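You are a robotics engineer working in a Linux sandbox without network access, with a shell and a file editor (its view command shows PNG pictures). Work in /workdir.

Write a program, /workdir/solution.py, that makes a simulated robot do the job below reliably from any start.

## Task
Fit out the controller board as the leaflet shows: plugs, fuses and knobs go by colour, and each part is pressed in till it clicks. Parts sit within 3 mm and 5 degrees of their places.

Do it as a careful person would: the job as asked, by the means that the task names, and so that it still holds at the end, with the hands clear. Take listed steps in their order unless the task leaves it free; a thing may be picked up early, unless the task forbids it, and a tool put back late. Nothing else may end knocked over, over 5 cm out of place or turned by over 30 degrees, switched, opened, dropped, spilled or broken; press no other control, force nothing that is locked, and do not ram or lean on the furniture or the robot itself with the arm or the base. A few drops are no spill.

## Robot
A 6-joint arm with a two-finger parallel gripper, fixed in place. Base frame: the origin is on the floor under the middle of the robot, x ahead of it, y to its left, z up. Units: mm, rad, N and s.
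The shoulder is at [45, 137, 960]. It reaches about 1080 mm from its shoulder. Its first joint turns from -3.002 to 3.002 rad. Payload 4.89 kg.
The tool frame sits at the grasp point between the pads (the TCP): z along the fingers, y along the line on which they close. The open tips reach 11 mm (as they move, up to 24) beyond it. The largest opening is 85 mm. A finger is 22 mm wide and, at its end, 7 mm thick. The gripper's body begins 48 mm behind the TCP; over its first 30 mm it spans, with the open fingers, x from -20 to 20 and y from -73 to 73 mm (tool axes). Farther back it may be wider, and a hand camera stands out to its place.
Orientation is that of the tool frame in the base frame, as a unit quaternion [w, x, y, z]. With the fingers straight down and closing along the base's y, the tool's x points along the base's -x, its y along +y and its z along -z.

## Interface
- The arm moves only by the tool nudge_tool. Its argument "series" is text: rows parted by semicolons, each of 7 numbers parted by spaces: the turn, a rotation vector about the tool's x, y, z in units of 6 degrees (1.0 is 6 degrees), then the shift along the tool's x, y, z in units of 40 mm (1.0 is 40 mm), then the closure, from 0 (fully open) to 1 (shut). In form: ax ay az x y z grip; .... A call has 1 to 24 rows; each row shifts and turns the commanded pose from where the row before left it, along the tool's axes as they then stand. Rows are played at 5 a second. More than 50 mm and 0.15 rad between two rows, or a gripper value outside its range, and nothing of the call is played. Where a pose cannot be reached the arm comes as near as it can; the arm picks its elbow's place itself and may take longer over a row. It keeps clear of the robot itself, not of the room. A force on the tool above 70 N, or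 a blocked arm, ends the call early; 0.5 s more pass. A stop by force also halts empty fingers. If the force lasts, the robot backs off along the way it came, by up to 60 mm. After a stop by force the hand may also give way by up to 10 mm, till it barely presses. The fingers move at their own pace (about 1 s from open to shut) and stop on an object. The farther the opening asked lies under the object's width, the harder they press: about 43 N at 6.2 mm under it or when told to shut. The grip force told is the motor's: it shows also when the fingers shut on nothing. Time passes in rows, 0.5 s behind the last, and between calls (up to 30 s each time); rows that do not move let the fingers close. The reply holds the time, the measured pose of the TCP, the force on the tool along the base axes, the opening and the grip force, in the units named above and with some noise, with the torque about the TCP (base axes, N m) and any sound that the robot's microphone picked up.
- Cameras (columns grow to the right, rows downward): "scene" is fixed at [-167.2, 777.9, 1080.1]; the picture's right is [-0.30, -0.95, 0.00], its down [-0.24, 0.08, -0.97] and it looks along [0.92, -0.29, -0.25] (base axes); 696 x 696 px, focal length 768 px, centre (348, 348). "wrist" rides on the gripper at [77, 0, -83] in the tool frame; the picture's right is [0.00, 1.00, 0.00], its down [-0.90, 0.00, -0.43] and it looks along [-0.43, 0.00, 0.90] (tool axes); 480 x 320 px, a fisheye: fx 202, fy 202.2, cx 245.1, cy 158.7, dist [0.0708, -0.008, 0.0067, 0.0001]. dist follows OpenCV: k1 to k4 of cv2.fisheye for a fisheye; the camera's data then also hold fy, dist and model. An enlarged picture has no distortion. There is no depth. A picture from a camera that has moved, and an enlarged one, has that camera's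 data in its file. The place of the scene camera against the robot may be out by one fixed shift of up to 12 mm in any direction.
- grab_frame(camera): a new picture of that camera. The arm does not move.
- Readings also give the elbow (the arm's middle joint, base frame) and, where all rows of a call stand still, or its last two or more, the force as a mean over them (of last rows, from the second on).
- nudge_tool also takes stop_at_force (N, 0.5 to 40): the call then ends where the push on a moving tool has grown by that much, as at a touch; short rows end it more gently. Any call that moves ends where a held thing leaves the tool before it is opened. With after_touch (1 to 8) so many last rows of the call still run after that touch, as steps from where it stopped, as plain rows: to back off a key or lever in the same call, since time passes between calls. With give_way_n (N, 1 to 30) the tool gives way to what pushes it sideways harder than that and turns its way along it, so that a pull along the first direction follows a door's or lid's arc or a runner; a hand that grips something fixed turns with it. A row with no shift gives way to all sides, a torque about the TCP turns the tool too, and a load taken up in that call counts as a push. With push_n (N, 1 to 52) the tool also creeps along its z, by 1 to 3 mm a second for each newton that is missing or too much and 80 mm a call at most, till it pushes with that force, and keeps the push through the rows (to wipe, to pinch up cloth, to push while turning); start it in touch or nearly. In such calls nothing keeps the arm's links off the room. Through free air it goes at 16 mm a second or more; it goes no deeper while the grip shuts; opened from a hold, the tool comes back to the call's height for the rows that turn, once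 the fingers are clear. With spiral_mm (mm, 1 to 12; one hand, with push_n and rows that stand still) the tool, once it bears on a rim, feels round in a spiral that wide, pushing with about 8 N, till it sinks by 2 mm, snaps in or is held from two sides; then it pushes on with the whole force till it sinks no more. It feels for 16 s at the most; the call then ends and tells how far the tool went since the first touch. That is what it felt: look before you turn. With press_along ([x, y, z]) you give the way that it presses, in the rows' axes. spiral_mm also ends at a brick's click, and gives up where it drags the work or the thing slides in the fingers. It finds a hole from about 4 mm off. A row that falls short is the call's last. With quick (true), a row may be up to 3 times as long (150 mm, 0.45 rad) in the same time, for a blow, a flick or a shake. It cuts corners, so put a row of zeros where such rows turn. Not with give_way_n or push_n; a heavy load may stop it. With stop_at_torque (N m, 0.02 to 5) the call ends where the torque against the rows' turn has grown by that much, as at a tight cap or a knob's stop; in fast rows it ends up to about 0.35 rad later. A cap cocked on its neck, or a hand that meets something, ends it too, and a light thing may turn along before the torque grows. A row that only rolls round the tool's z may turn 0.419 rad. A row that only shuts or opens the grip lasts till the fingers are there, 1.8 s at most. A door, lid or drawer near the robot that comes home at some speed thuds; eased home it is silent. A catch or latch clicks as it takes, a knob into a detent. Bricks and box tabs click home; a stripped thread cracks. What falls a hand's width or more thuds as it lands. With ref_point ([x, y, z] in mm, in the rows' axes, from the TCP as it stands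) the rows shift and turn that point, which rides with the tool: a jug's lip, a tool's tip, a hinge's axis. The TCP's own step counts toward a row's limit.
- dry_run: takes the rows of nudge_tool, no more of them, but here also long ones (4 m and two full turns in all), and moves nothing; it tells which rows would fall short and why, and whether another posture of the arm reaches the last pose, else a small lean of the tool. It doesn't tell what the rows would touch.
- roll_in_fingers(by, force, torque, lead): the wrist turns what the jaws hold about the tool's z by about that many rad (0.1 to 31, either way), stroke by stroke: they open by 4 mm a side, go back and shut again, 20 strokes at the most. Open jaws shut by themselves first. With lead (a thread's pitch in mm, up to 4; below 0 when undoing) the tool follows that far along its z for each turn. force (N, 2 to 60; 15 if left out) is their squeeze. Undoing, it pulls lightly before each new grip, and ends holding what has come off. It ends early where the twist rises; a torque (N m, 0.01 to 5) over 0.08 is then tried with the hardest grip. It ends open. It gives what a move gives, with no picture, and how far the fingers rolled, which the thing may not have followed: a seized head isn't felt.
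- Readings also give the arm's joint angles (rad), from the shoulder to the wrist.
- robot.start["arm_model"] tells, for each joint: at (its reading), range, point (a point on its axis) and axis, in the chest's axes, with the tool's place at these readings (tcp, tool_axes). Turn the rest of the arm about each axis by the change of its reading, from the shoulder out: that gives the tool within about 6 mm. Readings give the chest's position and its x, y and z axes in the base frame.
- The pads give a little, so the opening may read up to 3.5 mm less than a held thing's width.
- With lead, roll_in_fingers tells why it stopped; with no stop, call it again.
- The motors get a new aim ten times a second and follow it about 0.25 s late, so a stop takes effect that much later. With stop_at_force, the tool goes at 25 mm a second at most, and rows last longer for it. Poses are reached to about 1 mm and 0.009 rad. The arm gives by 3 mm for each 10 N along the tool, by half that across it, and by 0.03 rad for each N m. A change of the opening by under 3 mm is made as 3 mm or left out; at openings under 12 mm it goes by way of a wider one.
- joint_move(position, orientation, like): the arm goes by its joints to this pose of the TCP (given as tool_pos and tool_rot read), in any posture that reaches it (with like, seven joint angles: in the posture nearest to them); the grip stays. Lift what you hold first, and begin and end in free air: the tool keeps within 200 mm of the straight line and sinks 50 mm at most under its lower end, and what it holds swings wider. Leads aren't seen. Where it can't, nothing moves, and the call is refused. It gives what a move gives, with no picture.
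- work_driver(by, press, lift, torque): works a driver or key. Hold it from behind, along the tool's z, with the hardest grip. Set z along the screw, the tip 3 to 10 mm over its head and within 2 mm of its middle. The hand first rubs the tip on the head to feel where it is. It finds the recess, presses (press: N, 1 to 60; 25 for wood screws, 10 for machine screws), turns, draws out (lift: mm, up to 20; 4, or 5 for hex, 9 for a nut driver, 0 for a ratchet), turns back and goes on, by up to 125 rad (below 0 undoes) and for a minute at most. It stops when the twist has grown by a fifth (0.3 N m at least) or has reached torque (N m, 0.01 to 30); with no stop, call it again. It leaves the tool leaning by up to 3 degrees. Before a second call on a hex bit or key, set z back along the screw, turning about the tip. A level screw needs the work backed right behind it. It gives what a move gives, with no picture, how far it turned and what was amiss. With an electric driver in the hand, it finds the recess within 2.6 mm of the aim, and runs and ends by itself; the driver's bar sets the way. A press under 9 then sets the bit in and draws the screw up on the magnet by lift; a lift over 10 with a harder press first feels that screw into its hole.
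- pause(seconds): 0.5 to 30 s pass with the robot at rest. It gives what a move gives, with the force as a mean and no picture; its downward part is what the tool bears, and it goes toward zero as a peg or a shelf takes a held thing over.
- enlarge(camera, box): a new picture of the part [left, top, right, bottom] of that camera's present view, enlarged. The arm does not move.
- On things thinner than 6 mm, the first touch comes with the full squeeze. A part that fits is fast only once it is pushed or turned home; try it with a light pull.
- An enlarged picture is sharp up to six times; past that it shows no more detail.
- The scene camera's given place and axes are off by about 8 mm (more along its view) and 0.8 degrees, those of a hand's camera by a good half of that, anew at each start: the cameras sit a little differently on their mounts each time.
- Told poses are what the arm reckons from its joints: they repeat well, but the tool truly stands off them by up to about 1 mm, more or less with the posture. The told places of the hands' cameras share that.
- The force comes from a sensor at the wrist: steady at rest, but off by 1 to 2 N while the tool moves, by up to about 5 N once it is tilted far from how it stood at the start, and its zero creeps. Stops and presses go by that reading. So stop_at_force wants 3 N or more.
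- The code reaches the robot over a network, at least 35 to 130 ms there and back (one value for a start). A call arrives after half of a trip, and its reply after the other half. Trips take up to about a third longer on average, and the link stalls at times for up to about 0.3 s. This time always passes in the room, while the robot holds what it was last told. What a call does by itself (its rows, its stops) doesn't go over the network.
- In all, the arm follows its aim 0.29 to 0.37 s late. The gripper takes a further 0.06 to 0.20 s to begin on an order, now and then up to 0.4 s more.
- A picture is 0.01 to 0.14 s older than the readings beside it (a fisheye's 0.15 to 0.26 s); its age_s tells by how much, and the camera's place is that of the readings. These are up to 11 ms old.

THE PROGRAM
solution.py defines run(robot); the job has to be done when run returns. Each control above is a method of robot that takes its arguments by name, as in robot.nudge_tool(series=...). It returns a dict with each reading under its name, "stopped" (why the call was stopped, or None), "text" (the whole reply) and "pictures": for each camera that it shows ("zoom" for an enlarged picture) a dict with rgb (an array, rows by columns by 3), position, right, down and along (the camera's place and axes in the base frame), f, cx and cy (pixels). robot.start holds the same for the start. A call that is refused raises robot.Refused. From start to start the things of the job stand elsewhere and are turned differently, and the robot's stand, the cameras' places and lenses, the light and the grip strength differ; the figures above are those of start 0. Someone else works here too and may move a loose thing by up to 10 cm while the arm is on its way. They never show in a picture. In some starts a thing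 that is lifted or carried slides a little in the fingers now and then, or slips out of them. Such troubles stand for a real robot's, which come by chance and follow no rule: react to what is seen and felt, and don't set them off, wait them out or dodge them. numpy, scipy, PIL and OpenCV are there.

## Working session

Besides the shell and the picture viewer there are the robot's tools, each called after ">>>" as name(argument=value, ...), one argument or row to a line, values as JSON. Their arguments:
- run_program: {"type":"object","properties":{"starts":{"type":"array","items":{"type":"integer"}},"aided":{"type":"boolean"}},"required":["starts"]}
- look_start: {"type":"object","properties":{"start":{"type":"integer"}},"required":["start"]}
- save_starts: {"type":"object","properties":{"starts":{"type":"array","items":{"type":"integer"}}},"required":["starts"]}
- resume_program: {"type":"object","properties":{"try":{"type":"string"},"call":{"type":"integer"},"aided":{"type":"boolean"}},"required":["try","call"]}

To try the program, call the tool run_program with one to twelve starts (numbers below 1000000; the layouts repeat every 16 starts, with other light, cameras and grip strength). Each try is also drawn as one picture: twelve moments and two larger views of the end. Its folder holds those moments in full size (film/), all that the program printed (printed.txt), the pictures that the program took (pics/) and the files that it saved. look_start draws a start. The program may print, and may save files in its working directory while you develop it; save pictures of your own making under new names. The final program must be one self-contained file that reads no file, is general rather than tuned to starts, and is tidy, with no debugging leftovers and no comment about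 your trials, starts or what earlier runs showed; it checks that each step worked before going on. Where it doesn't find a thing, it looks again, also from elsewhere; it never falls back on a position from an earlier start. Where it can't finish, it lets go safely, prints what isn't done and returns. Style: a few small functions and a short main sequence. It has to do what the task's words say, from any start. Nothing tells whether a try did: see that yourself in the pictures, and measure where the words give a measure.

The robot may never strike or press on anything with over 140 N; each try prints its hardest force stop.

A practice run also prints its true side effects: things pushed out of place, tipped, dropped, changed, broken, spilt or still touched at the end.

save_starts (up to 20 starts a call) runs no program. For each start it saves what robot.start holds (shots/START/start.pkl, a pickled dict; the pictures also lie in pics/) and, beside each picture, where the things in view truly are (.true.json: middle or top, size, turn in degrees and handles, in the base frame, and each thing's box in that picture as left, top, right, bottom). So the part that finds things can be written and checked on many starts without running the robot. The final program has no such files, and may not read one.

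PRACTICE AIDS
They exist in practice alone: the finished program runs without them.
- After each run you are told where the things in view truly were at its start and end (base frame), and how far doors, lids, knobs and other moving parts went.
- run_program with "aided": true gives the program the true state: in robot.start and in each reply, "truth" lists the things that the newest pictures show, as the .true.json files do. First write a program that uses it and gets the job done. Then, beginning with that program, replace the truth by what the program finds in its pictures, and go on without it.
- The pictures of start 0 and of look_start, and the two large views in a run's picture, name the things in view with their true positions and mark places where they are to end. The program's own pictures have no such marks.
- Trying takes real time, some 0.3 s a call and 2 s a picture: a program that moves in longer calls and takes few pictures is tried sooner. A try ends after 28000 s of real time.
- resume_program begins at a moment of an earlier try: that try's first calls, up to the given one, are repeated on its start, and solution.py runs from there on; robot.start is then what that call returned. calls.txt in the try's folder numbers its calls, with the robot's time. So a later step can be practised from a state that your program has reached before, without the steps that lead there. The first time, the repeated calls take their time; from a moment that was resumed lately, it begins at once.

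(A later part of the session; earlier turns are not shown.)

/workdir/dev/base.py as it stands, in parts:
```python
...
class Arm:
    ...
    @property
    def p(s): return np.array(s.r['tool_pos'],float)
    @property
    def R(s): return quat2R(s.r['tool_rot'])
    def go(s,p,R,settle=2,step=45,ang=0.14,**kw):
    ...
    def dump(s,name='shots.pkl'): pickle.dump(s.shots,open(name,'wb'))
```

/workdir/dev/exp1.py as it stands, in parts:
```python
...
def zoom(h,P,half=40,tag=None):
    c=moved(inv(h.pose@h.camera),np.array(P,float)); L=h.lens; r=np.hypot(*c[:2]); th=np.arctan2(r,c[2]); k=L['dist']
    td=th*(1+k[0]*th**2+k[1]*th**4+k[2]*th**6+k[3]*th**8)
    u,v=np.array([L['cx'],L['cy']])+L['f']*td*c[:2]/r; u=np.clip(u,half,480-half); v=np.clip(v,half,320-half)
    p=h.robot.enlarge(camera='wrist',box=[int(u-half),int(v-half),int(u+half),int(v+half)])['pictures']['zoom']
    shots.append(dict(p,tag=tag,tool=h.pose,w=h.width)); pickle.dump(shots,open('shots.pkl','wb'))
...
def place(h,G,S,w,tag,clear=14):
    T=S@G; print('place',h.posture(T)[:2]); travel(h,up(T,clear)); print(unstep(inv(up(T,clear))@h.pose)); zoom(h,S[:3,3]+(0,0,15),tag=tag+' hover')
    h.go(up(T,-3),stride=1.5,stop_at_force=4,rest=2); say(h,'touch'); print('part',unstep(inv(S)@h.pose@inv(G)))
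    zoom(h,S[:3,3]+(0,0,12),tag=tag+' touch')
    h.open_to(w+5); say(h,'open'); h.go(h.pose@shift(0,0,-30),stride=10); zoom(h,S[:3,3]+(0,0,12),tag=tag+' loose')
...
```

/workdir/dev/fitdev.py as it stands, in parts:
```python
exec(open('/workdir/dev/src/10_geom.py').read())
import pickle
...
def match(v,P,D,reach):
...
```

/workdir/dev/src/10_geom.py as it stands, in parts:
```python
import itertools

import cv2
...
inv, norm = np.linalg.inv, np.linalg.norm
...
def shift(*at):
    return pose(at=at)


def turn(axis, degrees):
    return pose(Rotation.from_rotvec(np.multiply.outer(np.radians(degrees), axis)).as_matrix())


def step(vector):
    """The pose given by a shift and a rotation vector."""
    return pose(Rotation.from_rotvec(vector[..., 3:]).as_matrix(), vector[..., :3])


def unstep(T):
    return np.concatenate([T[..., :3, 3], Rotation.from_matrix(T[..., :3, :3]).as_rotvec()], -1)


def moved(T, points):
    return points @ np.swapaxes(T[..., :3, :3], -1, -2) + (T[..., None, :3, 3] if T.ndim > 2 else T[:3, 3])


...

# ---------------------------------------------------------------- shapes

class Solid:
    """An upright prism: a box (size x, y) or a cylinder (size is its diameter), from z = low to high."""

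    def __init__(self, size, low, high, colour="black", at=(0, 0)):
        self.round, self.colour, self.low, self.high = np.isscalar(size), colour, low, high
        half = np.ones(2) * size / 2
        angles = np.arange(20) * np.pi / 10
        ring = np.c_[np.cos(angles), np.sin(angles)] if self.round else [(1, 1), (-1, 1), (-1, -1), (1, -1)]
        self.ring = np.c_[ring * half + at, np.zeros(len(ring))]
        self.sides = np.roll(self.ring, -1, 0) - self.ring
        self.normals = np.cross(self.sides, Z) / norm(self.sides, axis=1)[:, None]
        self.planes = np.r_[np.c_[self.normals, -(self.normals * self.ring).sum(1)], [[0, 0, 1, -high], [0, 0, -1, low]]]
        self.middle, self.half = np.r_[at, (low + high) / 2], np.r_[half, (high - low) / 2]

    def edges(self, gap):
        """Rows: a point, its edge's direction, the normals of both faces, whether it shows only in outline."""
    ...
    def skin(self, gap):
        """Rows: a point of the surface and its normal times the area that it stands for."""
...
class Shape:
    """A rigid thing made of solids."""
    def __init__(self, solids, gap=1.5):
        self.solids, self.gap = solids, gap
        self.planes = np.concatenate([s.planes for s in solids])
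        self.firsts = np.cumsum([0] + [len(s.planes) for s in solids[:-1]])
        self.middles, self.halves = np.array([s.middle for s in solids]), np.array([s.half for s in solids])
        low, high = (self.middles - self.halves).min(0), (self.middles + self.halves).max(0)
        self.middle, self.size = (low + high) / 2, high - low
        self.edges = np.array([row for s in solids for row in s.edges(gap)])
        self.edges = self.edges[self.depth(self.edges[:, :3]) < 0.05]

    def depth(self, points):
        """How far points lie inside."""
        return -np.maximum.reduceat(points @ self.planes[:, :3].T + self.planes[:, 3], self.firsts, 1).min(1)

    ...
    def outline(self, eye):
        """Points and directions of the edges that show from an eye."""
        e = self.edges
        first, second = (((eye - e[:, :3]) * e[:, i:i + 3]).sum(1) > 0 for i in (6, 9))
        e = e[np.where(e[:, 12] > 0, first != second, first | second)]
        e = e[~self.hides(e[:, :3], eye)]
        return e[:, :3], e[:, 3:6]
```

View /tmp/m.png

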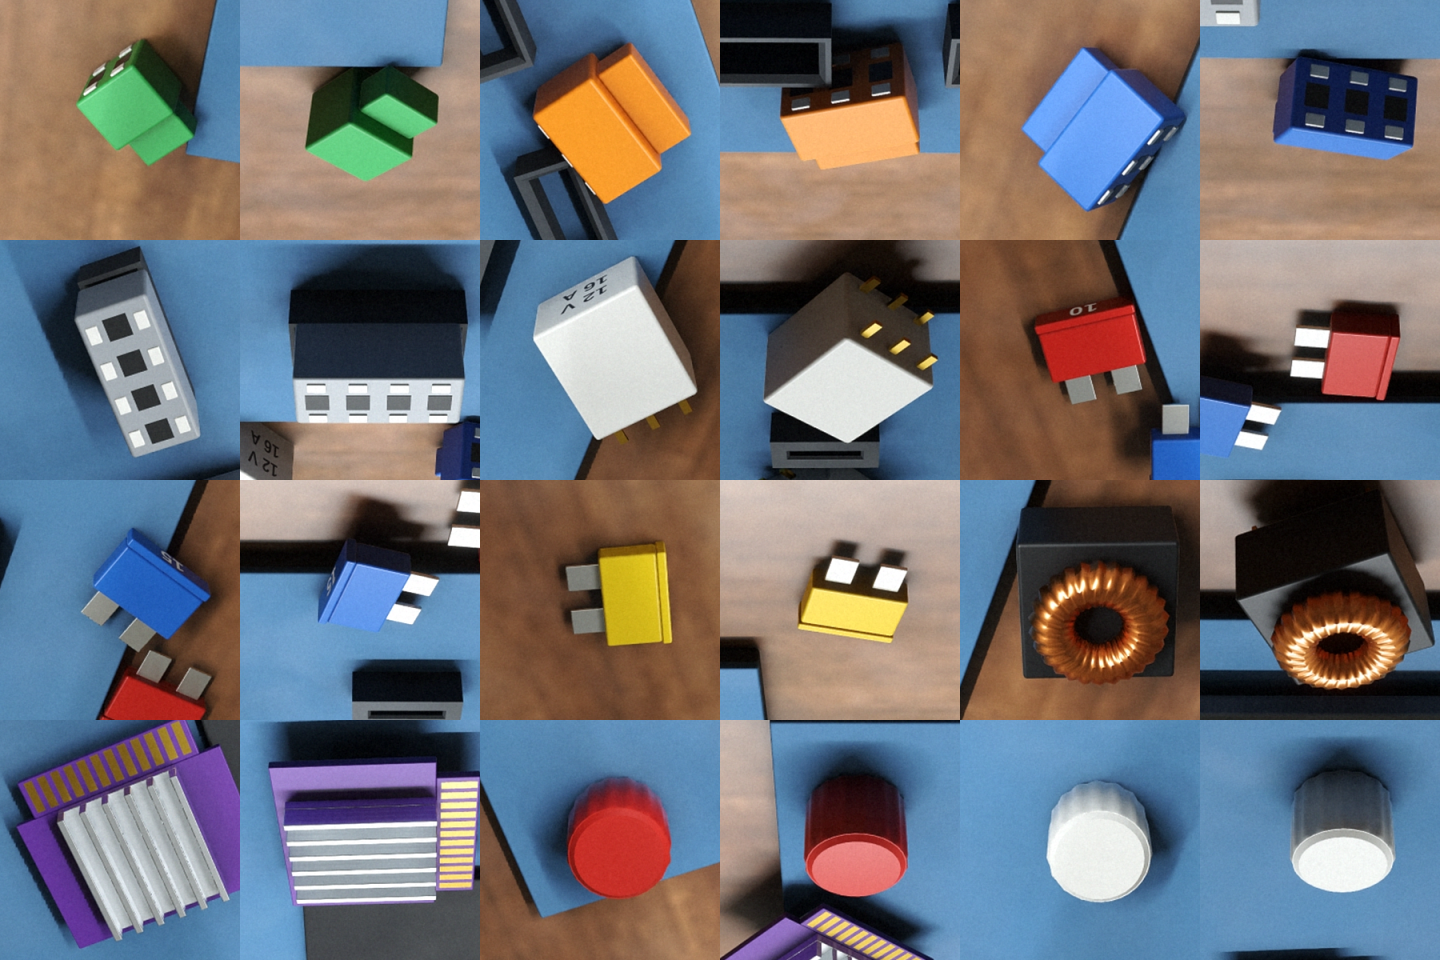

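```bash
cd /workdir/dev/src; cat > 20_things.py <<'EOF'
# ---------------------------------------------------------------- the kit
# Work frame: on the table under the board's middle, x along the board toward the knobs, y toward the leaflet.
# A part's frame: at the middle of its foot, z up as it sits on the board, x along its socket.

MAT, PCB = 6, 22


def plug(width):
    return Shape([Solid((width, 13.6), 8, 21.7), Solid((width - 3, 6.8), 0, 8)])


def pins(xs, ys, size, high):
    return [Solid(size, 0, high, at, coloured=False) for at in itertools.product(xs, ys)]


RELAY = Shape([Solid((21.9, 16.7), 4, 29), *pins((-7, 0, 7), (-5.5, 5.5), (1.7, 0.7), 4)])
FUSE = Shape([Solid((18.7, 5.2), 6.6, 17.4), Solid((19.2, 5.8), 17.4, 19.1), *pins((-4.7, 4.7), (0,), (5.1, 0.8), 6.6)])
TRANSFORMER = Shape([Solid((29.7, 29.7), 4, 21, coloured=False), Solid(26, 23.5, 26), Solid(21, 26, 29)])
CARD = Shape([Solid((42, 1.6), 8, 38), Solid((34, 1.6), 0, 8), Solid((24, 13.6), 8, 36, coloured=False)])
KNOB = Shape([Solid(19.6, 0, 14.7), Solid(17.4, 14.7, 16)])


class Part:
    def __init__(self, colour, kind, shape, x, y, z):
        self.colour, self.name, self.shape = colour, f"{colour} {kind}", shape
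        self.seat, self.pose, self.done = shift(x, y, PCB + z), None, False


def kit():
    """The parts in the leaflet's order, with their seats."""
    plugs = (("green", 16.1, -80), ("orange", 23.6, -34), ("blue", 23.6, 16), ("grey", 31.3, 70))
    return [*(Part(colour, "plug", plug(width), x, 55, 1) for colour, width, x in plugs),
            Part("copper", "transformer", TRANSFORMER, 27, 6, 0.4),
            *(Part("white", "relay", RELAY, x, 6, 0.4) for x in (-12, -48, -84)),
            *(Part("purple", "card", CARD, 80, y, 1) for y in (24, -12)),
            *(Part(colour, "fuse", FUSE, x, -49, 1) for colour, x in (("red", -88), ("blue", -56), ("yellow", -24))),
            *(Part(colour, "knob", KNOB, x, -48, 6) for colour, x in (("red", 14), ("white", 50), ("blue", 86)))]


def row(size, base, height, xs, ys):
    return [Solid(size, base, base + height, at) for at in itertools.product(xs, ys)]


def plug_sockets(base, xs, y):
    return [Solid((width, 12.2), base, base + 9, (x, y)) for width, x in zip((18.4, 26, 26, 33.6), xs)]


BOARD = Shape([Solid((214, 144), PCB - 1.6, PCB), *plug_sockets(PCB, (-80, -34, 16, 70), 55),
               *row((27.3, 22.3), PCB, 10.3, (-84, -48, -12), (6,)), *row((35.3, 35.3), PCB, 10.4, (27,), (6,)),
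               *row((42, 7.5), PCB, 9, (80,), (24, -12)), *row((23.5, 10.7), PCB, 7.8, (-88, -56, -24), (-49,)),
               *(solid for size, height in ((26, 0), (20.8, 0), ((13, 13), 6), (6, 16))
                 for solid in row(size, PCB, height, (14, 50, 86), (-48,)))], gap=3)
BENCH = [Solid((640, 200), 0, MAT), Solid((222, 152), MAT, PCB - 2), *plug_sockets(MAT, (-280, -236, -192, -148), 62),
         *row((23.5, 10.7), MAT, 7.8, (-275, -220, -165), (-62,)), *row((42, 7.5), MAT, 9, (250,), (70, 16)),
         *row((160, 36), MAT, 3, (-221,), (0,)), *row((46, 46), MAT, 3, (165,), (55,))]


def leaflet(left, right):
    """The leaning leaflet, as a solid and its pose."""
    return Solid((right - left, 4), 0, 320), shift((left + right) / 2, 116, 0) @ turn(X, -30)


class Relief:
    """The height of everything on the table, in half-millimetre cells."""
    CORNER, CELLS = np.array([-600, -400]), np.array([2400, 1600])

    def __init__(self, placed):
        self.heights, self.grown = np.zeros(self.CELLS, np.float32), {}
        for solid, T in placed:
            cells = self.cells(moved(T, np.r_[solid.ring + solid.low * Z, solid.ring + solid.high * Z]))
            x, y = np.ogrid[cells[0].min():cells[0].max() + 1, cells[1].min():cells[1].max() + 1]
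            top, bottom = np.inf, -np.inf
            for a, b, c, d in solid.planes @ inv(T) + (0, 0, 1e-6, 0):
                level = -(a * (x / 2 + self.CORNER[0]) + b * (y / 2 + self.CORNER[1]) + d) / c
                top, bottom = (np.minimum(top, level), bottom) if c > 0 else (top, np.maximum(bottom, level))
            self.heights[x, y] = np.maximum(self.heights[x, y], np.where(top >= bottom, top, 0))

    def cells(self, points):
        return tuple(np.clip((points[..., i] - self.CORNER[i]) * 2 + 0.5, 0, self.CELLS[i] - 1).astype(int) for i in (0, 1))

    def under(self, points, margin=0):
        """The greatest height within a margin of points."""
        if margin not in self.grown:
            disc = cv2.getStructuringElement(cv2.MORPH_ELLIPSE, (round(margin * 2) * 2 + 1,) * 2)
            self.grown[margin] = cv2.dilate(self.heights, disc)
        return self.grown[margin][self.cells(points)]

    def gap(self, poses, points, margin):
        """For each pose, how high the points stay over the relief."""
        gaps = [np.zeros(0)]
        for first in range(0, len(poses), 300):
            placed = moved(poses[first:first + 300].astype(np.float32), points.astype(np.float32))
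            gaps.append((placed[..., 2] - self.under(placed, margin)).min(1))
        return np.concatenate(gaps)
EOF
python3 - <<'EOF'
import re
s=open('10_geom.py').read()
s=s.replace('''def __init__(self, size, low, high, colour="black", at=(0, 0)):
        self.round, self.colour, self.low, self.high = np.isscalar(size), colour, low, high''','''def __init__(self, size, low, high, at=(0, 0), coloured=True):
        self.round, self.coloured, self.low, self.high = np.isscalar(size), coloured, low, high''')
s=s.replace("import itertools\n","import functools\nimport itertools\n")
s=s.replace('''

# ---------------------------------------------------------------- shapes''','''

def raised(T, height):
    return shift(0, 0, height) @ T


# ---------------------------------------------------------------- shapes''')
s=s.replace('''        self.edges = self.edges[self.depth(self.edges[:, :3]) < 0.05]
''','''        self.edges = self.edges[self.depth(self.edges[:, :3]) < 0.05]
        self.points = self.edges[:, :3]
''')
open('10_geom.py','w').write(s)
EOF
cat > 30_hand.py <<'EOF'
# ---------------------------------------------------------------- the arm and its hand

DOWN = turn(Y, 180)


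class Trouble(Exception):
    """A step did not work out."""


def tip(width):
    """How far the fingertips reach beyond the TCP: they swing on an arc."""
    return np.sqrt(57.15 ** 2 - (width / 2 - 6.2) ** 2) - 33.15


@functools.cache
def fingers(width):
    """Pads and their backings, in the tool frame."""
    end = tip(width)
    return Shape([Solid(size, end - 37.5, end - short, (0, side * (width / 2 + out))) for side in (-1, 1)
                  for size, out, short in (((22, 6.5), 3.25, 0), ((14.5, 7), 10, 6.5))], gap=2)


@functools.cache
def body(width):
    """Points on the rest of the hand: knuckles, links, housing, plug box and camera."""
    solids = [*(Solid((28, 30), tip(width) - 60, tip(width) - 36.5, (0, side * (width / 2 + 15))) for side in (-1, 1)),
              Solid((40, min(width + 84, 146)), -55, -35), Solid((40, 146), -100, -55), Solid(80, -200, -100),
              Solid((24, 34), -120, -83, (-42, 0)), Solid((34, 30), -115, -81, (80, 0))]
    return np.array([row[:3] for solid in solids for row in (*solid.edges(9), *solid.skin(18))])


class Hand:
    """Moves the tool. Poses are given in the work frame, which is the base frame until the board is found."""

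    def __init__(self, robot):
        self.robot, self.reading, self.frame, self.closure = robot, robot.start, np.eye(4), 0.0
        self.lens = robot.start["pictures"]["wrist"]
        self.camera, self.camera_error = inv(self.pose) @ camera_pose(self.lens), np.eye(4)
        model = robot.start["arm_model"]
        points, across = np.array(model["point"] + [model["tcp"]]), np.array(model["axis"][1])
        self.side, self.inset = (points[6] - points[[0, 4]]) @ across
        points -= np.outer((points - points[0]) @ across, across)
        self.shoulder = points[1] + robot.start["chest position"]
        self.arm = norm(points[1] - points[3]) + norm(points[3] - points[4])
        self.wrist = norm(np.cross(points[5] - points[7], model["axis"][6]))
        self.length = abs((points[5] - points[7]) @ model["axis"][6])

    @property
    def pose(self):
        w, x, y, z = self.reading["tool_rot"]
        return inv(self.frame) @ pose(Rotation.from_quat([x, y, z, w]).as_matrix(), self.reading["tool_pos"])

    @property
    def width(self):
        return self.reading["gripper_width"]

    def posture(self, T):
        """For tool poses: whether the arm reaches them, its last joint's angle and the middles of its wrist joints."""
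        T = self.frame @ T
        axis = T[..., :3, 2]
        second = T[..., :3, 3] - self.length * axis
        out = second - self.shoulder
        swing = np.arctan2(out[..., 1], out[..., 0]) - np.arcsin(np.minimum(self.side / norm(out[..., :2], axis=-1), 1))
        across = np.stack([-np.sin(swing), np.cos(swing), 0 * swing], -1)
        link = np.cross(across, axis)
        bend = norm(link, axis=-1)
        link = link / np.maximum(bend, 1e-9)[..., None]
        first = second + self.wrist * link
        stretch = norm(first - self.inset * across - self.shoulder, axis=-1)
        roll = np.arctan2(-(link * T[..., :3, 1]).sum(-1), (link * T[..., :3, 0]).sum(-1))
        fine = (stretch < self.arm - 12) & (stretch > 300) & (bend > 0.35) & (abs(roll) < 2.98)
        joints = np.stack([second, first, first - self.inset * across], -2)
        return fine, roll, moved(inv(self.frame), joints)

    def way(self, *poses, stride=48, sweep=0.14):
        """Steps through poses: straight, and rolling the way round that the last joint allows."""
        steps = []
        for start, goal in zip(poses, poses[1:]):
            ends = []
            for T in (start, goal):
                axis = np.cross(-Z, T[:3, 2])
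                lean = axis * np.arctan2(norm(axis), -T[2, 2]) / max(norm(axis), 1e-9)
                upright = Rotation.from_rotvec(-lean).as_matrix() @ T[:3, :3] @ DOWN[:3, :3]
                ends.append(np.r_[T[:3, 3], lean, np.arctan2(upright[1, 0], upright[0, 0])])
            change = ends[1] - ends[0]
            rolled = self.posture(start)[1] - self.posture(goal)[1]
            change[6] += 2 * np.pi * np.round((rolled - change[6]) / (2 * np.pi))
            count = int(max(norm(change[:3]) / stride, (norm(change[3:6]) + abs(change[6])) / sweep)) + 1
            q = ends[0] + np.outer(np.arange(1, count + 1) / count, change)
            steps.append(step(q[:, :6]) @ turn(Z, np.degrees(q[:, 6])) @ DOWN)
        return np.concatenate(steps)

    def follow(self, poses, rest=2, **options):
        """Plays poses as rows, then rests; tells why it was stopped, if it was."""
        poses = np.array([self.pose, *poses])
        steps = unstep(inv(poses[:-1]) @ poses[1:]) if len(poses) > 1 else []
        rows = [[*s[3:] / np.radians(6), *s[:3] / 40, self.closure] for s in [*steps, *np.zeros((rest, 6))]]
        for first in range(0, len(rows), 24):
            series = ";".join(" ".join(f"{value:.5f}" for value in row) for row in rows[first:first + 24])
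            self.reading = self.robot.nudge_tool(series=series, **options)
            if self.reading["stopped"]:
                break
        return self.reading["stopped"]

    def go(self, goal, stride=48, **options):
        return self.follow(self.way(self.pose, goal, stride=stride), **options)

    def open_to(self, width):
        self.closure = float(np.clip(1 - width / 85, 0, 1))
        return self.follow([], rest=1)

    def enlarge(self, point, half):
        """An enlarged picture round a point, as the hand camera sees it now."""
        x, y, z = moved(inv(self.pose @ self.camera @ self.camera_error), point)
        lens, angle = self.lens, np.arctan2(np.hypot(x, y), z)
        radius = lens["f"] * angle * np.polyval([*lens["dist"][::-1], 1], angle ** 2)
        centre = np.array([lens["cx"], lens["cy"]]) + radius * np.array([x, y]) / max(np.hypot(x, y), 1e-9)
        centre = np.clip(centre, half, np.array(lens["rgb"].shape[1::-1]) - half).astype(int)
        box = [int(value) for value in (*centre - half, *centre + half)]
        return View(self.robot.enlarge(camera="wrist", box=box)["pictures"]["zoom"], inv(self.frame), self.camera_error)
EOF
cat > 25_view.py <<'EOF'
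# ---------------------------------------------------------------- pictures

def camera_pose(picture):
    return pose(np.c_[picture["right"], picture["down"], picture["along"]], picture["position"])


class View:
    """A picture without distortion, and where its camera stood."""

    def __init__(self, picture, frame=np.eye(4), error=np.eye(4)):
        self.pose = frame @ camera_pose(picture) @ error
        self.f, self.centre, self.rgb = picture["f"], np.array([picture["cx"], picture["cy"]]) - 0.5, picture["rgb"]
        self.soft = cv2.GaussianBlur(np.sqrt(self.rgb / np.float32(255)), (0, 0), 1)
        self.free = np.ones(self.rgb.shape[:2], np.float32)

    def pixels(self, T, points):
        """Where points of a thing show; T is its pose in the camera's frame."""
        points = moved(T, points)
        return self.centre + self.f * points[..., :2] / np.maximum(points[..., 2:], 1)

    def on_level(self, pixels, height):
        """The points at a height that pixels show."""
        rays = np.c_[(pixels - self.centre) / self.f, np.ones(len(pixels))] @ self.pose[:3, :3].T
        return self.pose[:3, 3] + rays * (height - self.pose[2, 3]) / rays[:, 2:]

    def cover(self, solids, T):
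        """Leaves out what these solids hide."""
        for solid in solids:
            corners = self.pixels(inv(self.pose) @ T, np.r_[solid.ring + solid.low * Z, solid.ring + solid.high * Z])
            hull = cv2.convexHull(np.clip(corners, -9000, 9000).astype(np.int32))
            cv2.fillConvexPoly(self.free, hull, 0)
            cv2.polylines(self.free, [hull], True, 0, 9)


def sample(image, pixels):
    flat = pixels.astype(np.float32).reshape(-1, pixels.shape[-2], 2)
    return cv2.remap(image, flat, None, cv2.INTER_LINEAR).reshape(pixels.shape[:-1] + image.shape[2:])


def match_edges(view, shape, T, reach, slide=0):
    """For the shape's visible edges: points, normals in the picture, the nearby picture edges and their strength.
    With slide, the outline as a whole is first shifted to where it fits best."""
    points, directions = shape.outline(inv(T)[:3, 3])
    at = view.pixels(T, points)
    along = view.pixels(T, points + 0.1 * directions) - at
    along /= norm(along, axis=1, keepdims=True) + 1e-9
    normals, offsets = along[:, ::-1] * (1, -1), np.arange(-reach - slide - 1, reach + slide + 2)
    lines = at[:, None] + normals[:, None] * offsets[:, None]
    profiles = sum(sample(view.soft, lines + along[:, None] * aside) for aside in (-2, 0, 2)) / 3
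    usable = sample(view.free, lines)
    slopes = norm(profiles[:, 2:] - profiles[:, :-2], axis=2) * (usable[:, 2:] * usable[:, :-2] > 0.9)
    offsets, rows = offsets[1:-1], np.arange(len(points))
    shifts = np.array([s for s in itertools.product(range(-slide, slide + 1, 2), repeat=2) if np.hypot(*s) <= slide])
    across = np.round(shifts @ normals.T).astype(int)
    expected = across[np.minimum(slopes, 0.1)[rows, across + reach + slide].sum(1).argmax()]
    peaks = np.pad((slopes[:, 1:-1] >= slopes[:, 2:]) & (slopes[:, 1:-1] > slopes[:, :-2]), ((0, 0), (1, 1)))
    apart = (offsets - expected[:, None]) / reach
    best = (np.minimum(slopes, 0.12) * peaks * (abs(apart) < 1) * np.exp(-1.4 * apart ** 2)).argmax(1)
    before, top, after = (slopes[rows, best + i] for i in (-1, 0, 1))
    found = offsets[best] + np.clip(0.5 * (before - after) / np.minimum(before - 2 * top + after, -1e-6), -1, 1)
    strength = peaks[rows, best] * (top > 0.02) * np.minimum(top / 0.08, 1)
    seen = usable[:, reach + slide + 1] > 0.9
    return points[seen], normals[seen], (at + normals * found[:, None])[seen], strength[seen]


def fit_edges(shape, views, place, doubt, reaches=(10, 7, 5, 4, 3, 3), slide=0):
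    """The numbers x at which the shape, put at place(x, view) before each camera, lies on the pictures' edges,
    and the share of its outline that is then borne out. doubt tells how far each number may be from zero."""
    x = np.zeros(len(doubt))
    for round_, reach in enumerate(reaches):
        matches = [match_edges(view, shape, place(x, view), reach, slide * (round_ < 2)) for view in views]

        def misses(x):
            return np.concatenate([((view.pixels(place(x, view), points) - found) * normals).sum(1)
                                   for view, (points, normals, found, _) in zip(views, matches)])

        strength, miss = np.concatenate([match[3] for match in matches]), misses(x)
        slopes = np.stack([misses(x + nudge) - miss for nudge in np.diag(doubt) * 1e-3], 1) * 1e3
        change = np.zeros(len(x))
        for softness in (reach + slide * (round_ < 2), reach / 2, reach / 4, reach / 4):
            weights = 0.1 * strength / (1 + ((miss + slopes @ change) / softness) ** 2)
            change = -np.linalg.solve(slopes.T * weights @ slopes + np.eye(len(x)), slopes.T * weights @ miss + x / doubt)
        x = x + change * doubt
    return x, (strength * (abs(misses(x)) < 1.5)).sum() / max(len(strength), 20)
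EOF
cat > 40_cell.py <<'EOF'
# ---------------------------------------------------------------- moving about and looking

CARRY = 70
SLANTS = np.array([turn(Z, round_) @ turn(Y, slant) @ turn(Z, roll) @ DOWN for slant in range(0, 61, 10)
                   for round_ in range(0, 360, 20 if slant else 360) for roll in range(0, 360, 15)])


class Cell:
    """The hand, and what is known of the table."""

    def __init__(self, robot):
        self.hand, self.parts, self.held = Hand(robot), kit(), None
        self.leaflet = leaflet(-600, 600)
        self.relief = self.survey_relief()

    def survey_relief(self, but=None):
        placed = [(solid, np.eye(4)) for solid in (*BENCH, *BOARD.solids)] + [self.leaflet]
        return Relief(placed + [(solid, part.pose) for part in self.parts if part.pose is not None and part is not but
                                for solid in part.shape.solids])

    def room(self, poses, width):
        """Whether the arm reaches these poses with its wrist and the hand's body clear of everything."""
        fine, _, joints = self.hand.posture(poses)
        round_joint = 62 * np.array([-Z, Y, (Y - Z) / 2 ** 0.5, (X - Z) / 2 ** 0.5, (-X - Z) / 2 ** 0.5])
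        wrist = joints[:, :, None] + round_joint
        fine &= (wrist[..., 2] > self.relief.under(wrist, 7)).all((1, 2))
        fine[fine] = self.relief.gap(poses[fine], body(round(width)), 7) > 5
        return fine

    def route(self, goal):
        """A way to a pose that passes over everything on the table, or None."""
        hand, width = self.hand, round(self.hand.width)
        points = np.r_[fingers(width).points[::4], body(width), self.held if self.held is not None else np.zeros((0, 3))]
        middle = shift(0, -60, 170) @ turn(Z, 90) @ DOWN
        for extra, detour in itertools.product((0, 50), ([], [middle])):
            ends = [raised(T, max(0, CARRY - moved(T, points)[:, 2].min())) for T in (hand.pose, goal)]
            dip = CARRY - moved(hand.way(ends[0], *detour, ends[1]), points)[..., 2].min()
            ends = [raised(T, max(0, dip) + extra) for T in ends]
            over = hand.way(ends[0], *detour, ends[1], stride=15, sweep=0.07)
            if self.room(over, width).all() and (self.relief.gap(over, points, 7) > 5).all():
                return hand.way(hand.pose, ends[0], *detour, ends[1], goal)
        return None

    def travel(self, goals):
        """Goes to the first of these poses to which there is a way."""
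        for goal in goals:
            way = self.route(goal)
            if way is not None:
                stopped = self.hand.follow(way, rest=3)
                if stopped:
                    raise Trouble(stopped)
                return
        raise Trouble("there is no way there")

    def look(self, point, side, distance=175, half=40):
        """An enlarged picture of a point, taken from as near to a direction as can be."""
        hand = self.hand
        if hand.closure > 0:
            hand.open_to(85)
        poses = np.concatenate([shift(*point) @ SLANTS @ shift(0, 0, -far) @ inv(hand.camera) for far in (distance, distance + 60)])
        off = np.arccos(np.clip(-(poses @ hand.camera)[:, :3, 2] @ side / norm(side), -1, 1))
        swing = norm(poses[:, :3, 2] - hand.pose[:3, 2], axis=1) + abs(hand.posture(poses)[1] - hand.posture(hand.pose)[1])
        cost = off + 0.05 * swing + 0.15 * (1 + poses[:, 2, 2]) + np.repeat((0, 0.25), len(SLANTS))
        poses = poses[np.argsort(cost)]
        poses = poses[self.room(poses, 85)]
        self.travel(poses[self.relief.gap(poses, fingers(85).points[::4], 7) > 25][:40])
        view = hand.enlarge(point, half)
        view.cover(fingers(85).solids, hand.pose)
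        return view


def green_patches(view):
    """Outlines of the green patches in a picture, the largest first."""
    red, green, blue = cv2.split(view.soft ** 2)
    mask = cv2.morphologyEx(((green > 1.25 * red) & (green > 1.1 * blue) & (green > 0.1)).astype(np.uint8), cv2.MORPH_CLOSE, np.ones((9, 9)))
    outlines = cv2.findContours(mask, cv2.RETR_EXTERNAL, cv2.CHAIN_APPROX_NONE)[0]
    return [outline[:, 0] for outline in sorted(outlines, key=cv2.contourArea, reverse=True)[:3]]


def find_board(hand, height=772):
    """Sets the work frame roughly, from a look down on the green board. height is a first guess."""
    scene = View(hand.robot.start["pictures"]["scene"])
    spots = [scene.on_level(patch, height).mean(0) for patch in green_patches(scene)]
    for spot in spots + [turn(Z, angle)[:3, 0] * 750 + height * Z for angle in (35, 15, 55, -5)]:
        facing = turn(Z, np.degrees(np.arctan2(spot[1], spot[0])))
        above = shift(*spot) @ facing @ shift(-80, 0, 250) @ DOWN
        if not hand.posture(above)[0] or hand.go(above, rest=3):
            continue
        view = hand.enlarge(spot, 100)
        for patch in green_patches(view):
            middle, sides, angle = cv2.minAreaRect(view.on_level(patch, height)[:, :2].astype(np.float32))
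            scale = np.sqrt(214 * 144 / max(np.prod(sides), 1))
            if abs(scale - 1) < 0.25 and abs(max(sides) * scale - 214) < 12:
                eye = view.pose[:3, 3]
                frame = shift(*eye + (np.r_[middle, height] - eye) * scale - PCB * Z) @ turn(Z, angle + 90 * (sides[0] < sides[1]))
                hand.frame = frame @ turn(Z, 180 * (frame[:3, 1] @ facing[:3, 0] < 0))
                return
    raise Trouble("the board was not found")


def calibrate(cell):
    """Finds the board's exact pose and the hand camera's true place on the tool from views all round."""
    hand, views = cell.hand, []
    for roll, lean, sideways in ((90, 0, 0), (90, 30, 0), (0, 0, 0), (-50, 0, 20), (20, -35, -20), (160, -35, 20), (200, 0, -10)):
        tool = turn(X, lean) @ turn(Y, sideways) @ turn(Z, roll) @ DOWN
        goal = shift(0, 0, PCB) @ tool @ pose(hand.camera[:3, :3]) @ shift(0, 0, -240) @ inv(hand.camera)
        if cell.route(goal) is not None:
            cell.travel([goal])
            views.append(hand.enlarge(PCB * Z, 75))
            views[-1].cover(fingers(85).solids, hand.pose)

    def board(x):
        return shift(*x[6:9]) @ turn(Z, x[9])

    doubt = np.array([6, 6, 6, 0.01, 0.01, 0.01, 10, 10, 10, 3])
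    x, share = fit_edges(BOARD, views, lambda x, view: inv(view.pose @ step(x[:6])) @ board(x), doubt, (8, 8, 6, 4, 3, 3), slide=44)
    hand.frame, hand.camera_error = hand.frame @ board(x), hand.camera_error @ step(x[:6])
    return len(views) >= 5 and share > 0.35, x, share, views
EOF
cd ..; cat > lab.py <<'EOF'
import sys,pickle,time,glob,os,json
sys.path.insert(0,'/workdir/dev')
for _f in sorted(glob.glob('/workdir/dev/src/*.py')): exec(compile(open(_f).read(),_f,'exec'))
np.set_printoptions(precision=2,suppress=True,linewidth=150)
def say(h,msg=''):
    r=h.reading; extra={k:v for k,v in r.items() if k in('heard',) or k.startswith('out of')}
    print(f"{r['time_s']:.1f} {msg} p={h.pose[:3,3]} F={inv(h.frame)[:3,:3]@r['wrist_force']} w={h.width} g={r['finger_force']} {(r['stopped'] or '')[:50]} {extra or ''}")
def pack(v): return dict(pose=v.pose,f=v.f,centre=v.centre,png=cv2.imencode('.png',v.rgb)[1],free=cv2.imencode('.png',v.free.astype(np.uint8))[1],tag=getattr(v,'tag',None))
def unpack(d):
    T=d['pose']; v=View(dict(right=T[:3,0],down=T[:3,1],along=T[:3,2],position=T[:3,3],f=d['f'],cx=d['centre'][0]+.5,cy=d['centre'][1]+.5,rgb=cv2.imdecode(d['png'],1)))
    v.free=cv2.imdecode(d['free'],0).astype(np.float32); v.tag=d['tag']; return v
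def draw(v,shape,T,crop=None,size=None,im=None,col=(255,0,255)):
    C=inv(v.pose)@T; P,D=shape.outline(inv(C)[:3,3]); im=v.rgb.copy() if im is None else im; uv=v.pixels(C,P)
    if crop:
        c=v.pixels(C,shape.middle); k=size/(2*crop); A=np.array([[k,0,size/2-k*c[0]],[0,k,size/2-k*c[1]]]); im=cv2.warpAffine(im,A,(size,size),flags=cv2.INTER_CUBIC); uv=uv*k+A[:,2]
    for p in np.clip(uv,-1e4,1e4): cv2.circle(im,tuple(int(q) for q in np.round(p*16)),10,col,-1,cv2.LINE_AA,4)
    return im
def truth(s): return json.load(open('/workdir/shots/%d/pics/000_scene.true.json'%(s%16)))['things']
EOF
cat > ../solution.py <<'EOF'
exec(open('/workdir/dev/lab.py').read())
def run(robot):
    t=time.process_time(); cell=Cell(robot); h=cell.hand
    find_board(h); print(unstep(h.frame)); say(h)
    ok,x,share,views=calibrate(cell); print(ok,x[:3],x[3:6]*1000,x[6:],share,len(views),unstep(h.frame)[:3],np.degrees(unstep(h.frame)[5]),time.process_time()-t); say(h)
    pickle.dump(dict(views=[pack(v) for v in views],x=x),open('cal.pkl','wb'))
EOF
python3 -c "
exec(open('lab.py').read())
print(len(BOARD.edges),len(fingers(30).points),len(body(30)),len(SLANTS))
t=time.time(); R=Relief([(s,np.eye(4)) for s in BENCH+BOARD.solids]+[leaflet(-600,600)]); print(time.time()-t); R.under(np.zeros((1,3)),7); print(time.time()-t, R.heights.max(), R.under(np.array([[0,200,0],[0,300,0],[27,6,0.]])))
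print([len(truth(s)) for s in range(16)])
"
```

```text
1936 480 864 2616
0.060805320739746094
0.16591501235961914 277.99384 [149.49   0.    32.4 ]
[16, 16, 16, 16, 16, 16, 16, 16, 16, 16, 16, 16, 16, 16, 16, 16]
```

>>> run_program(
  starts=[0,1,7,37],
)

```text
start 0: the program ran to its end; ended at 27 s after 13 calls; force stops 0; side effects: none; picture: runs/011_start0/film.png
truly, at the start (base frame, mm): green terminal plug middle [547.0, 813.0, 758.0], turned 94.0 degrees; orange terminal plug middle [562.0, 752.0, 763.0], turned -30.0 degrees; blue terminal plug middle [641.0, 721.0, 758.0], turned -62.0 degrees; grey terminal plug middle [625.0, 665.0, 768.0], turned -45.0 degrees; white relay middle [457.0, 608.0, 764.0], turned 94.0 degrees; white relay middle [505.0, 645.0, 764.0], turned 175.0 degrees; white relay middle [692.0, 678.0, 758.0], turned -96.0 degrees; red fuse middle [479.0, 566.0, 753.0], turned -141.0 degrees; blue fuse middle [505.0, 559.0, 759.0], turned 27.0 degrees; yellow fuse middle [360.0, 672.0, 753.0], turned 120.0 degrees; plug-in transformer middle [642.0, 392.0, 765.0], turned 66.0 degrees; purple driver card middle [817.0, 404.0, 763.0], turned 48.0 degrees; purple driver card middle [886.0, 277.0, 763.0], turned 94.0 degrees; red knob middle [846.0, 247.0, 764.0], turned -31.0 degrees; white knob middle [757.0, 355.0, 764.0], turned -45.0 degrees; blue knob middle [794.0, 242.0, 758.0], turned 23.0 degrees
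truly, at the end (base frame, mm): green terminal plug middle [547.0, 813.0, 758.0], turned 94.0 degrees; orange terminal plug middle [562.0, 752.0, 763.0], turned -30.0 degrees; blue terminal plug middle [641.0, 721.0, 758.0], turned -62.0 degrees; grey terminal plug middle [625.0, 665.0, 768.0], turned -45.0 degrees; white relay middle [457.0, 608.0, 764.0], turned 94.0 degrees; white relay middle [505.0, 645.0, 764.0], turned 175.0 degrees; white relay middle [692.0, 678.0, 758.0], turned -96.0 degrees; red fuse middle [479.0, 566.0, 753.0], turned -141.0 degrees; blue fuse middle [505.0, 559.0, 759.0], turned 27.0 degrees; yellow fuse middle [360.0, 672.0, 753.0], turned 120.0 degrees; plug-in transformer middle [642.0, 392.0, 765.0], turned 66.0 degrees; purple driver card middle [817.0, 404.0, 763.0], turned 48.0 degrees; purple driver card middle [886.0, 277.0, 763.0], turned 94.0 degrees; red knob middle [846.0, 247.0, 764.0], turned -31.0 degrees; white knob middle [757.0, 355.0, 764.0], turned -45.0 degrees; blue knob middle [794.0, 242.0, 758.0], turned 23.0 degrees
[685.   518.65 744.32   0.     0.    -0.79]
2.8  p=[-21.44 -75.51 277.78] F=[-0.35 -0.21  0.4 ] w=85.2 g=0.1  
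True [-2.83  1.15 -4.95] [ 2.26 -0.16 -1.18] [ 2.54 -1.41  5.64  0.01] 0.82060575 5 [685.8  515.86 749.96] -45.06330943792667 0.677157302
26.4  p=[ -0.04  10.07 151.84] F=[-0.35 -0.64  0.2 ] w=85.2 g=0.1

start 1: the program ran to its end; ended at 26 s after 13 calls; force stops 0; side effects: none; picture: runs/011_start1/film.png
truly, at the start (base frame, mm): green terminal plug middle [534.0, 797.0, 763.0], turned 47.0 degrees; orange terminal plug middle [528.0, 762.0, 768.0], turned -45.0 degrees; blue terminal plug middle [559.0, 731.0, 768.0], turned -45.0 degrees; grey terminal plug middle [617.0, 748.0, 757.0], turned -51.0 degrees; white relay middle [457.0, 718.0, 767.0], turned -54.0 degrees; white relay middle [353.0, 680.0, 758.0], turned 126.0 degrees; white relay middle [399.0, 731.0, 764.0], turned -68.0 degrees; red fuse middle [435.0, 600.0, 753.0], turned -165.0 degrees; blue fuse middle [485.0, 607.0, 759.0], turned 42.0 degrees; yellow fuse middle [408.0, 657.0, 759.0], turned -153.0 degrees; plug-in transformer middle [940.0, 374.0, 767.0], turned 11.0 degrees; purple driver card middle [747.0, 438.0, 763.0], turned 97.0 degrees; purple driver card middle [757.0, 275.0, 759.0], turned 93.0 degrees; red knob middle [838.0, 310.0, 764.0], turned -69.0 degrees; white knob middle [706.0, 376.0, 764.0], turned -169.0 degrees; blue knob middle [781.0, 352.0, 764.0], turned -55.0 degrees
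truly, at the end (base frame, mm): green terminal plug middle [534.0, 797.0, 763.0], turned 47.0 degrees; orange terminal plug middle [528.0, 762.0, 768.0], turned -45.0 degrees; blue terminal plug middle [559.0, 731.0, 768.0], turned -45.0 degrees; grey terminal plug middle [617.0, 748.0, 757.0], turned -51.0 degrees; white relay middle [457.0, 718.0, 767.0], turned -54.0 degrees; white relay middle [353.0, 680.0, 758.0], turned 126.0 degrees; white relay middle [399.0, 731.0, 764.0], turned -68.0 degrees; red fuse middle [435.0, 600.0, 753.0], turned -165.0 degrees; blue fuse middle [485.0, 607.0, 759.0], turned 42.0 degrees; yellow fuse middle [408.0, 657.0, 759.0], turned -153.0 degrees; plug-in transformer middle [940.0, 374.0, 767.0], turned 11.0 degrees; purple driver card middle [747.0, 438.0, 763.0], turned 97.0 degrees; purple driver card middle [757.0, 275.0, 759.0], turned 93.0 degrees; red knob middle [838.0, 310.0, 764.0], turned -69.0 degrees; white knob middle [706.0, 376.0, 764.0], turned -169.0 degrees; blue knob middle [781.0, 352.0, 764.0], turned -55.0 degrees
[645.12 548.6  751.19   0.     0.    -0.78]
2.5  p=[-24.22 -75.72 270.81] F=[-0.71 -0.14  0.3 ] w=85.2 g=0.1  
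True [-2.88  3.27  5.81] [-2.03  2.31  0.84] [ 1.98  6.31 -1.45 -0.08] 0.7857698 5 [650.98 551.67 749.73] -45.009446588998166 0.680295874
25.6  p=[ -0.22   3.22 159.57] F=[-0.64  0.35  0.8 ] w=85.2 g=0.0

start 7: the program ran to its end; ended at 26 s after 13 calls; force stops 0; side effects: none; picture: runs/011_start7/film.png
truly, at the start (base frame, mm): green terminal plug middle [537.0, 672.0, 763.0], turned -33.0 degrees; orange terminal plug middle [598.0, 621.0, 768.0], turned -45.0 degrees; blue terminal plug middle [678.0, 618.0, 757.0], turned -102.0 degrees; grey terminal plug middle [660.0, 559.0, 768.0], turned -45.0 degrees; white relay middle [608.0, 372.0, 762.0], turned 114.0 degrees; white relay middle [570.0, 527.0, 767.0], turned -152.0 degrees; white relay middle [730.0, 573.0, 758.0], turned -25.0 degrees; red fuse middle [528.0, 467.0, 759.0], turned 177.0 degrees; blue fuse middle [560.0, 411.0, 753.0], turned 125.0 degrees; yellow fuse middle [423.0, 590.0, 753.0], turned 52.0 degrees; plug-in transformer middle [920.0, 323.0, 772.0], turned 39.0 degrees; purple driver card middle [963.0, 205.0, 763.0], turned 33.0 degrees; purple driver card middle [1014.0, 229.0, 760.0], turned -28.0 degrees; red knob middle [898.0, 154.0, 764.0], turned -81.0 degrees; white knob middle [751.0, 221.0, 758.0], turned 34.0 degrees; blue knob middle [869.0, 241.0, 764.0], turned -140.0 degrees
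truly, at the end (base frame, mm): green terminal plug middle [537.0, 672.0, 763.0], turned -33.0 degrees; orange terminal plug middle [598.0, 621.0, 768.0], turned -45.0 degrees; blue terminal plug middle [678.0, 618.0, 757.0], turned -102.0 degrees; grey terminal plug middle [660.0, 559.0, 768.0], turned -45.0 degrees; white relay middle [608.0, 372.0, 762.0], turned 114.0 degrees; white relay middle [570.0, 527.0, 767.0], turned -152.0 degrees; white relay middle [730.0, 573.0, 758.0], turned -25.0 degrees; red fuse middle [528.0, 467.0, 759.0], turned 177.0 degrees; blue fuse middle [560.0, 411.0, 753.0], turned 125.0 degrees; yellow fuse middle [423.0, 590.0, 753.0], turned 52.0 degrees; plug-in transformer middle [920.0, 323.0, 772.0], turned 39.0 degrees; purple driver card middle [963.0, 205.0, 763.0], turned 33.0 degrees; purple driver card middle [1014.0, 229.0, 760.0], turned -28.0 degrees; red knob middle [898.0, 154.0, 764.0], turned -81.0 degrees; white knob middle [751.0, 221.0, 758.0], turned 34.0 degrees; blue knob middle [869.0, 241.0, 764.0], turned -140.0 degrees
[722.77 405.14 746.92   0.     0.    -0.79]
3.0  p=[-38.74 -64.58 274.78] F=[ 0.14  0.   -0.2 ] w=85.3 g=0.2  
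True [ 1.73 -0.06 -2.3 ] [-5.26  8.2   2.44] [-4.63  2.79  3.58 -0.02] 0.83248174 5 [721.48 410.39 750.5 ] -45.04238450327027 0.7090252419999999
25.9  p=[  6.3    6.89 153.4 ] F=[ 0.21  0.07 -0.4 ] w=85.3 g=0.1

start 37: the program ran to its end; ended at 27 s after 13 calls; force stops 0; side effects: none; picture: runs/011_start37/film.png
truly, at the start (base frame, mm): green terminal plug middle [489.0, 793.0, 757.0], turned 162.0 degrees; orange terminal plug middle [607.0, 768.0, 757.0], turned -67.0 degrees; blue terminal plug middle [558.0, 661.0, 768.0], turned -45.0 degrees; grey terminal plug middle [608.0, 677.0, 761.0], turned 147.0 degrees; white relay middle [488.0, 649.0, 767.0], turned 18.0 degrees; white relay middle [569.0, 401.0, 761.0], turned 87.0 degrees; white relay middle [478.0, 691.0, 766.0], turned 152.0 degrees; red fuse middle [441.0, 616.0, 759.0], turned 102.0 degrees; blue fuse middle [467.0, 568.0, 759.0], turned 56.0 degrees; yellow fuse middle [350.0, 640.0, 757.0], turned -153.0 degrees; plug-in transformer middle [801.0, 182.0, 767.0], turned -44.0 degrees; purple driver card middle [884.0, 245.0, 761.0], turned 4.0 degrees; purple driver card middle [816.0, 431.0, 765.0], turned -128.0 degrees; red knob middle [838.0, 270.0, 764.0], turned 163.0 degrees; white knob middle [776.0, 292.0, 764.0], turned 66.0 degrees; blue knob middle [750.0, 221.0, 760.0], turned -30.0 degrees
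truly, at the end (base frame, mm): green terminal plug middle [489.0, 793.0, 757.0], turned 162.0 degrees; orange terminal plug middle [607.0, 768.0, 757.0], turned -67.0 degrees; blue terminal plug middle [558.0, 661.0, 768.0], turned -45.0 degrees; grey terminal plug middle [608.0, 677.0, 761.0], turned 147.0 degrees; white relay middle [488.0, 649.0, 767.0], turned 18.0 degrees; white relay middle [569.0, 401.0, 761.0], turned 87.0 degrees; white relay middle [478.0, 691.0, 766.0], turned 152.0 degrees; red fuse middle [441.0, 616.0, 759.0], turned 102.0 degrees; blue fuse middle [467.0, 568.0, 759.0], turned 56.0 degrees; yellow fuse middle [350.0, 640.0, 757.0], turned -153.0 degrees; plug-in transformer middle [801.0, 182.0, 767.0], turned -44.0 degrees; purple driver card middle [884.0, 245.0, 761.0], turned 4.0 degrees; purple driver card middle [816.0, 431.0, 765.0], turned -128.0 degrees; red knob middle [838.0, 270.0, 764.0], turned 163.0 degrees; white knob middle [776.0, 292.0, 764.0], turned 66.0 degrees; blue knob middle [750.0, 221.0, 760.0], turned -30.0 degrees
[642.46 476.81 748.05   0.     0.    -0.79]
3.4  p=[  2.41 -71.11 273.15] F=[-0.64 -0.35  0.3 ] w=85.1 g=0.0  
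True [-0.88  2.9   0.92] [-13.05  -5.36   6.07] [ 3.5   8.75  2.75 -0.38] 0.82039535 5 [651.12 480.52 750.8 ] -45.35802068431858 0.7504854270000001
26.8  p=[ -1.7   0.1 154.4] F=[0.21 0.64 0.7 ] w=85.1 g=0.1
```

```bash
cd /workdir/dev/src; python3 - <<'EOF'
s=open('40_cell.py').read()
i=s.index('def calibrate')
s=s[:i]+'''def toward(bearing, slant):
    return (turn(Z, bearing) @ turn(Y, slant))[:3, 2]


def calibrate(cell):
    """Finds the board's exact pose and the hand camera's true place on the tool from views all round."""
    sights = ((-60, -90, 50), (60, -90, 0), (60, -20, 50), (-60, 0, 20), (0, 70, 30), (60, 130, 30), (-60, 180, 50), (60, 200, 10))
    views = [cell.look((x, 0, PCB), toward(bearing, slant), 220, 70) for x, bearing, slant in sights]

    def board(x):
        return shift(*x[6:9]) @ turn(Z, x[9])

    doubt = np.array([6, 6, 6, 0.01, 0.01, 0.01, 10, 10, 10, 3])
    x, share = fit_edges(BOARD, views, lambda x, view: inv(view.pose @ step(x[:6])) @ board(x), doubt, (8, 8, 6, 4, 3, 3), slide=44)
    cell.hand.frame, cell.hand.camera_error = cell.hand.frame @ board(x), cell.hand.camera_error @ step(x[:6])
    return share > 0.4, x, share, views


def survey(cell):
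    """Pictures of the whole working area, each place from two sides."""
    rows = [(x, y, 10) for x, ys in zip(range(-360, 361, 180), itertools.cycle(((-105, 80), (80, -105)))) for y in ys]
    return [cell.look(point, toward(bearing, 20), 260, 75) for bearing, points in ((170, rows), (10, rows[::-1])) for point in points]
'''
open('40_cell.py','w').write(s)
EOF
cat > /workdir/solution.py <<'EOF'
exec(open('/workdir/dev/lab.py').read())
def run(robot):
    t=time.process_time(); cell=Cell(robot); h=cell.hand; s=int(os.getcwd().split('start')[-1])
    find_board(h)
    ok,x,share,views=calibrate(cell); print(ok,x[:3],x[3:6]*1000,share,unstep(h.frame)[:3],np.degrees(unstep(h.frame)[5]))
    D=dict(frame=h.frame,x=x,survey=[pack(v) for v in survey(cell)],close={})
    D['leaflet']=[pack(cell.look((u,130,25),toward(-90,30),280,90)) for u in (-150,350)]
    P=[moved(inv(h.frame),np.array(t['centre'])) for t in truth(s)]
    order=np.argsort([p[0] for p in P])
    for k,side in enumerate(((0,35),(90,30),(180,35),(-90,30))):
        for i in order[::(-1)**(k+1)]:
            try: D['close'].setdefault(int(i),[]).append(pack(cell.look(P[i],toward(*side))))
            except Trouble as e: print(i,side,e)
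    pickle.dump(D,open('data.pkl','wb')); print(h.reading['time_s'],time.process_time()-t)
EOF
```

```text
(no output)
```

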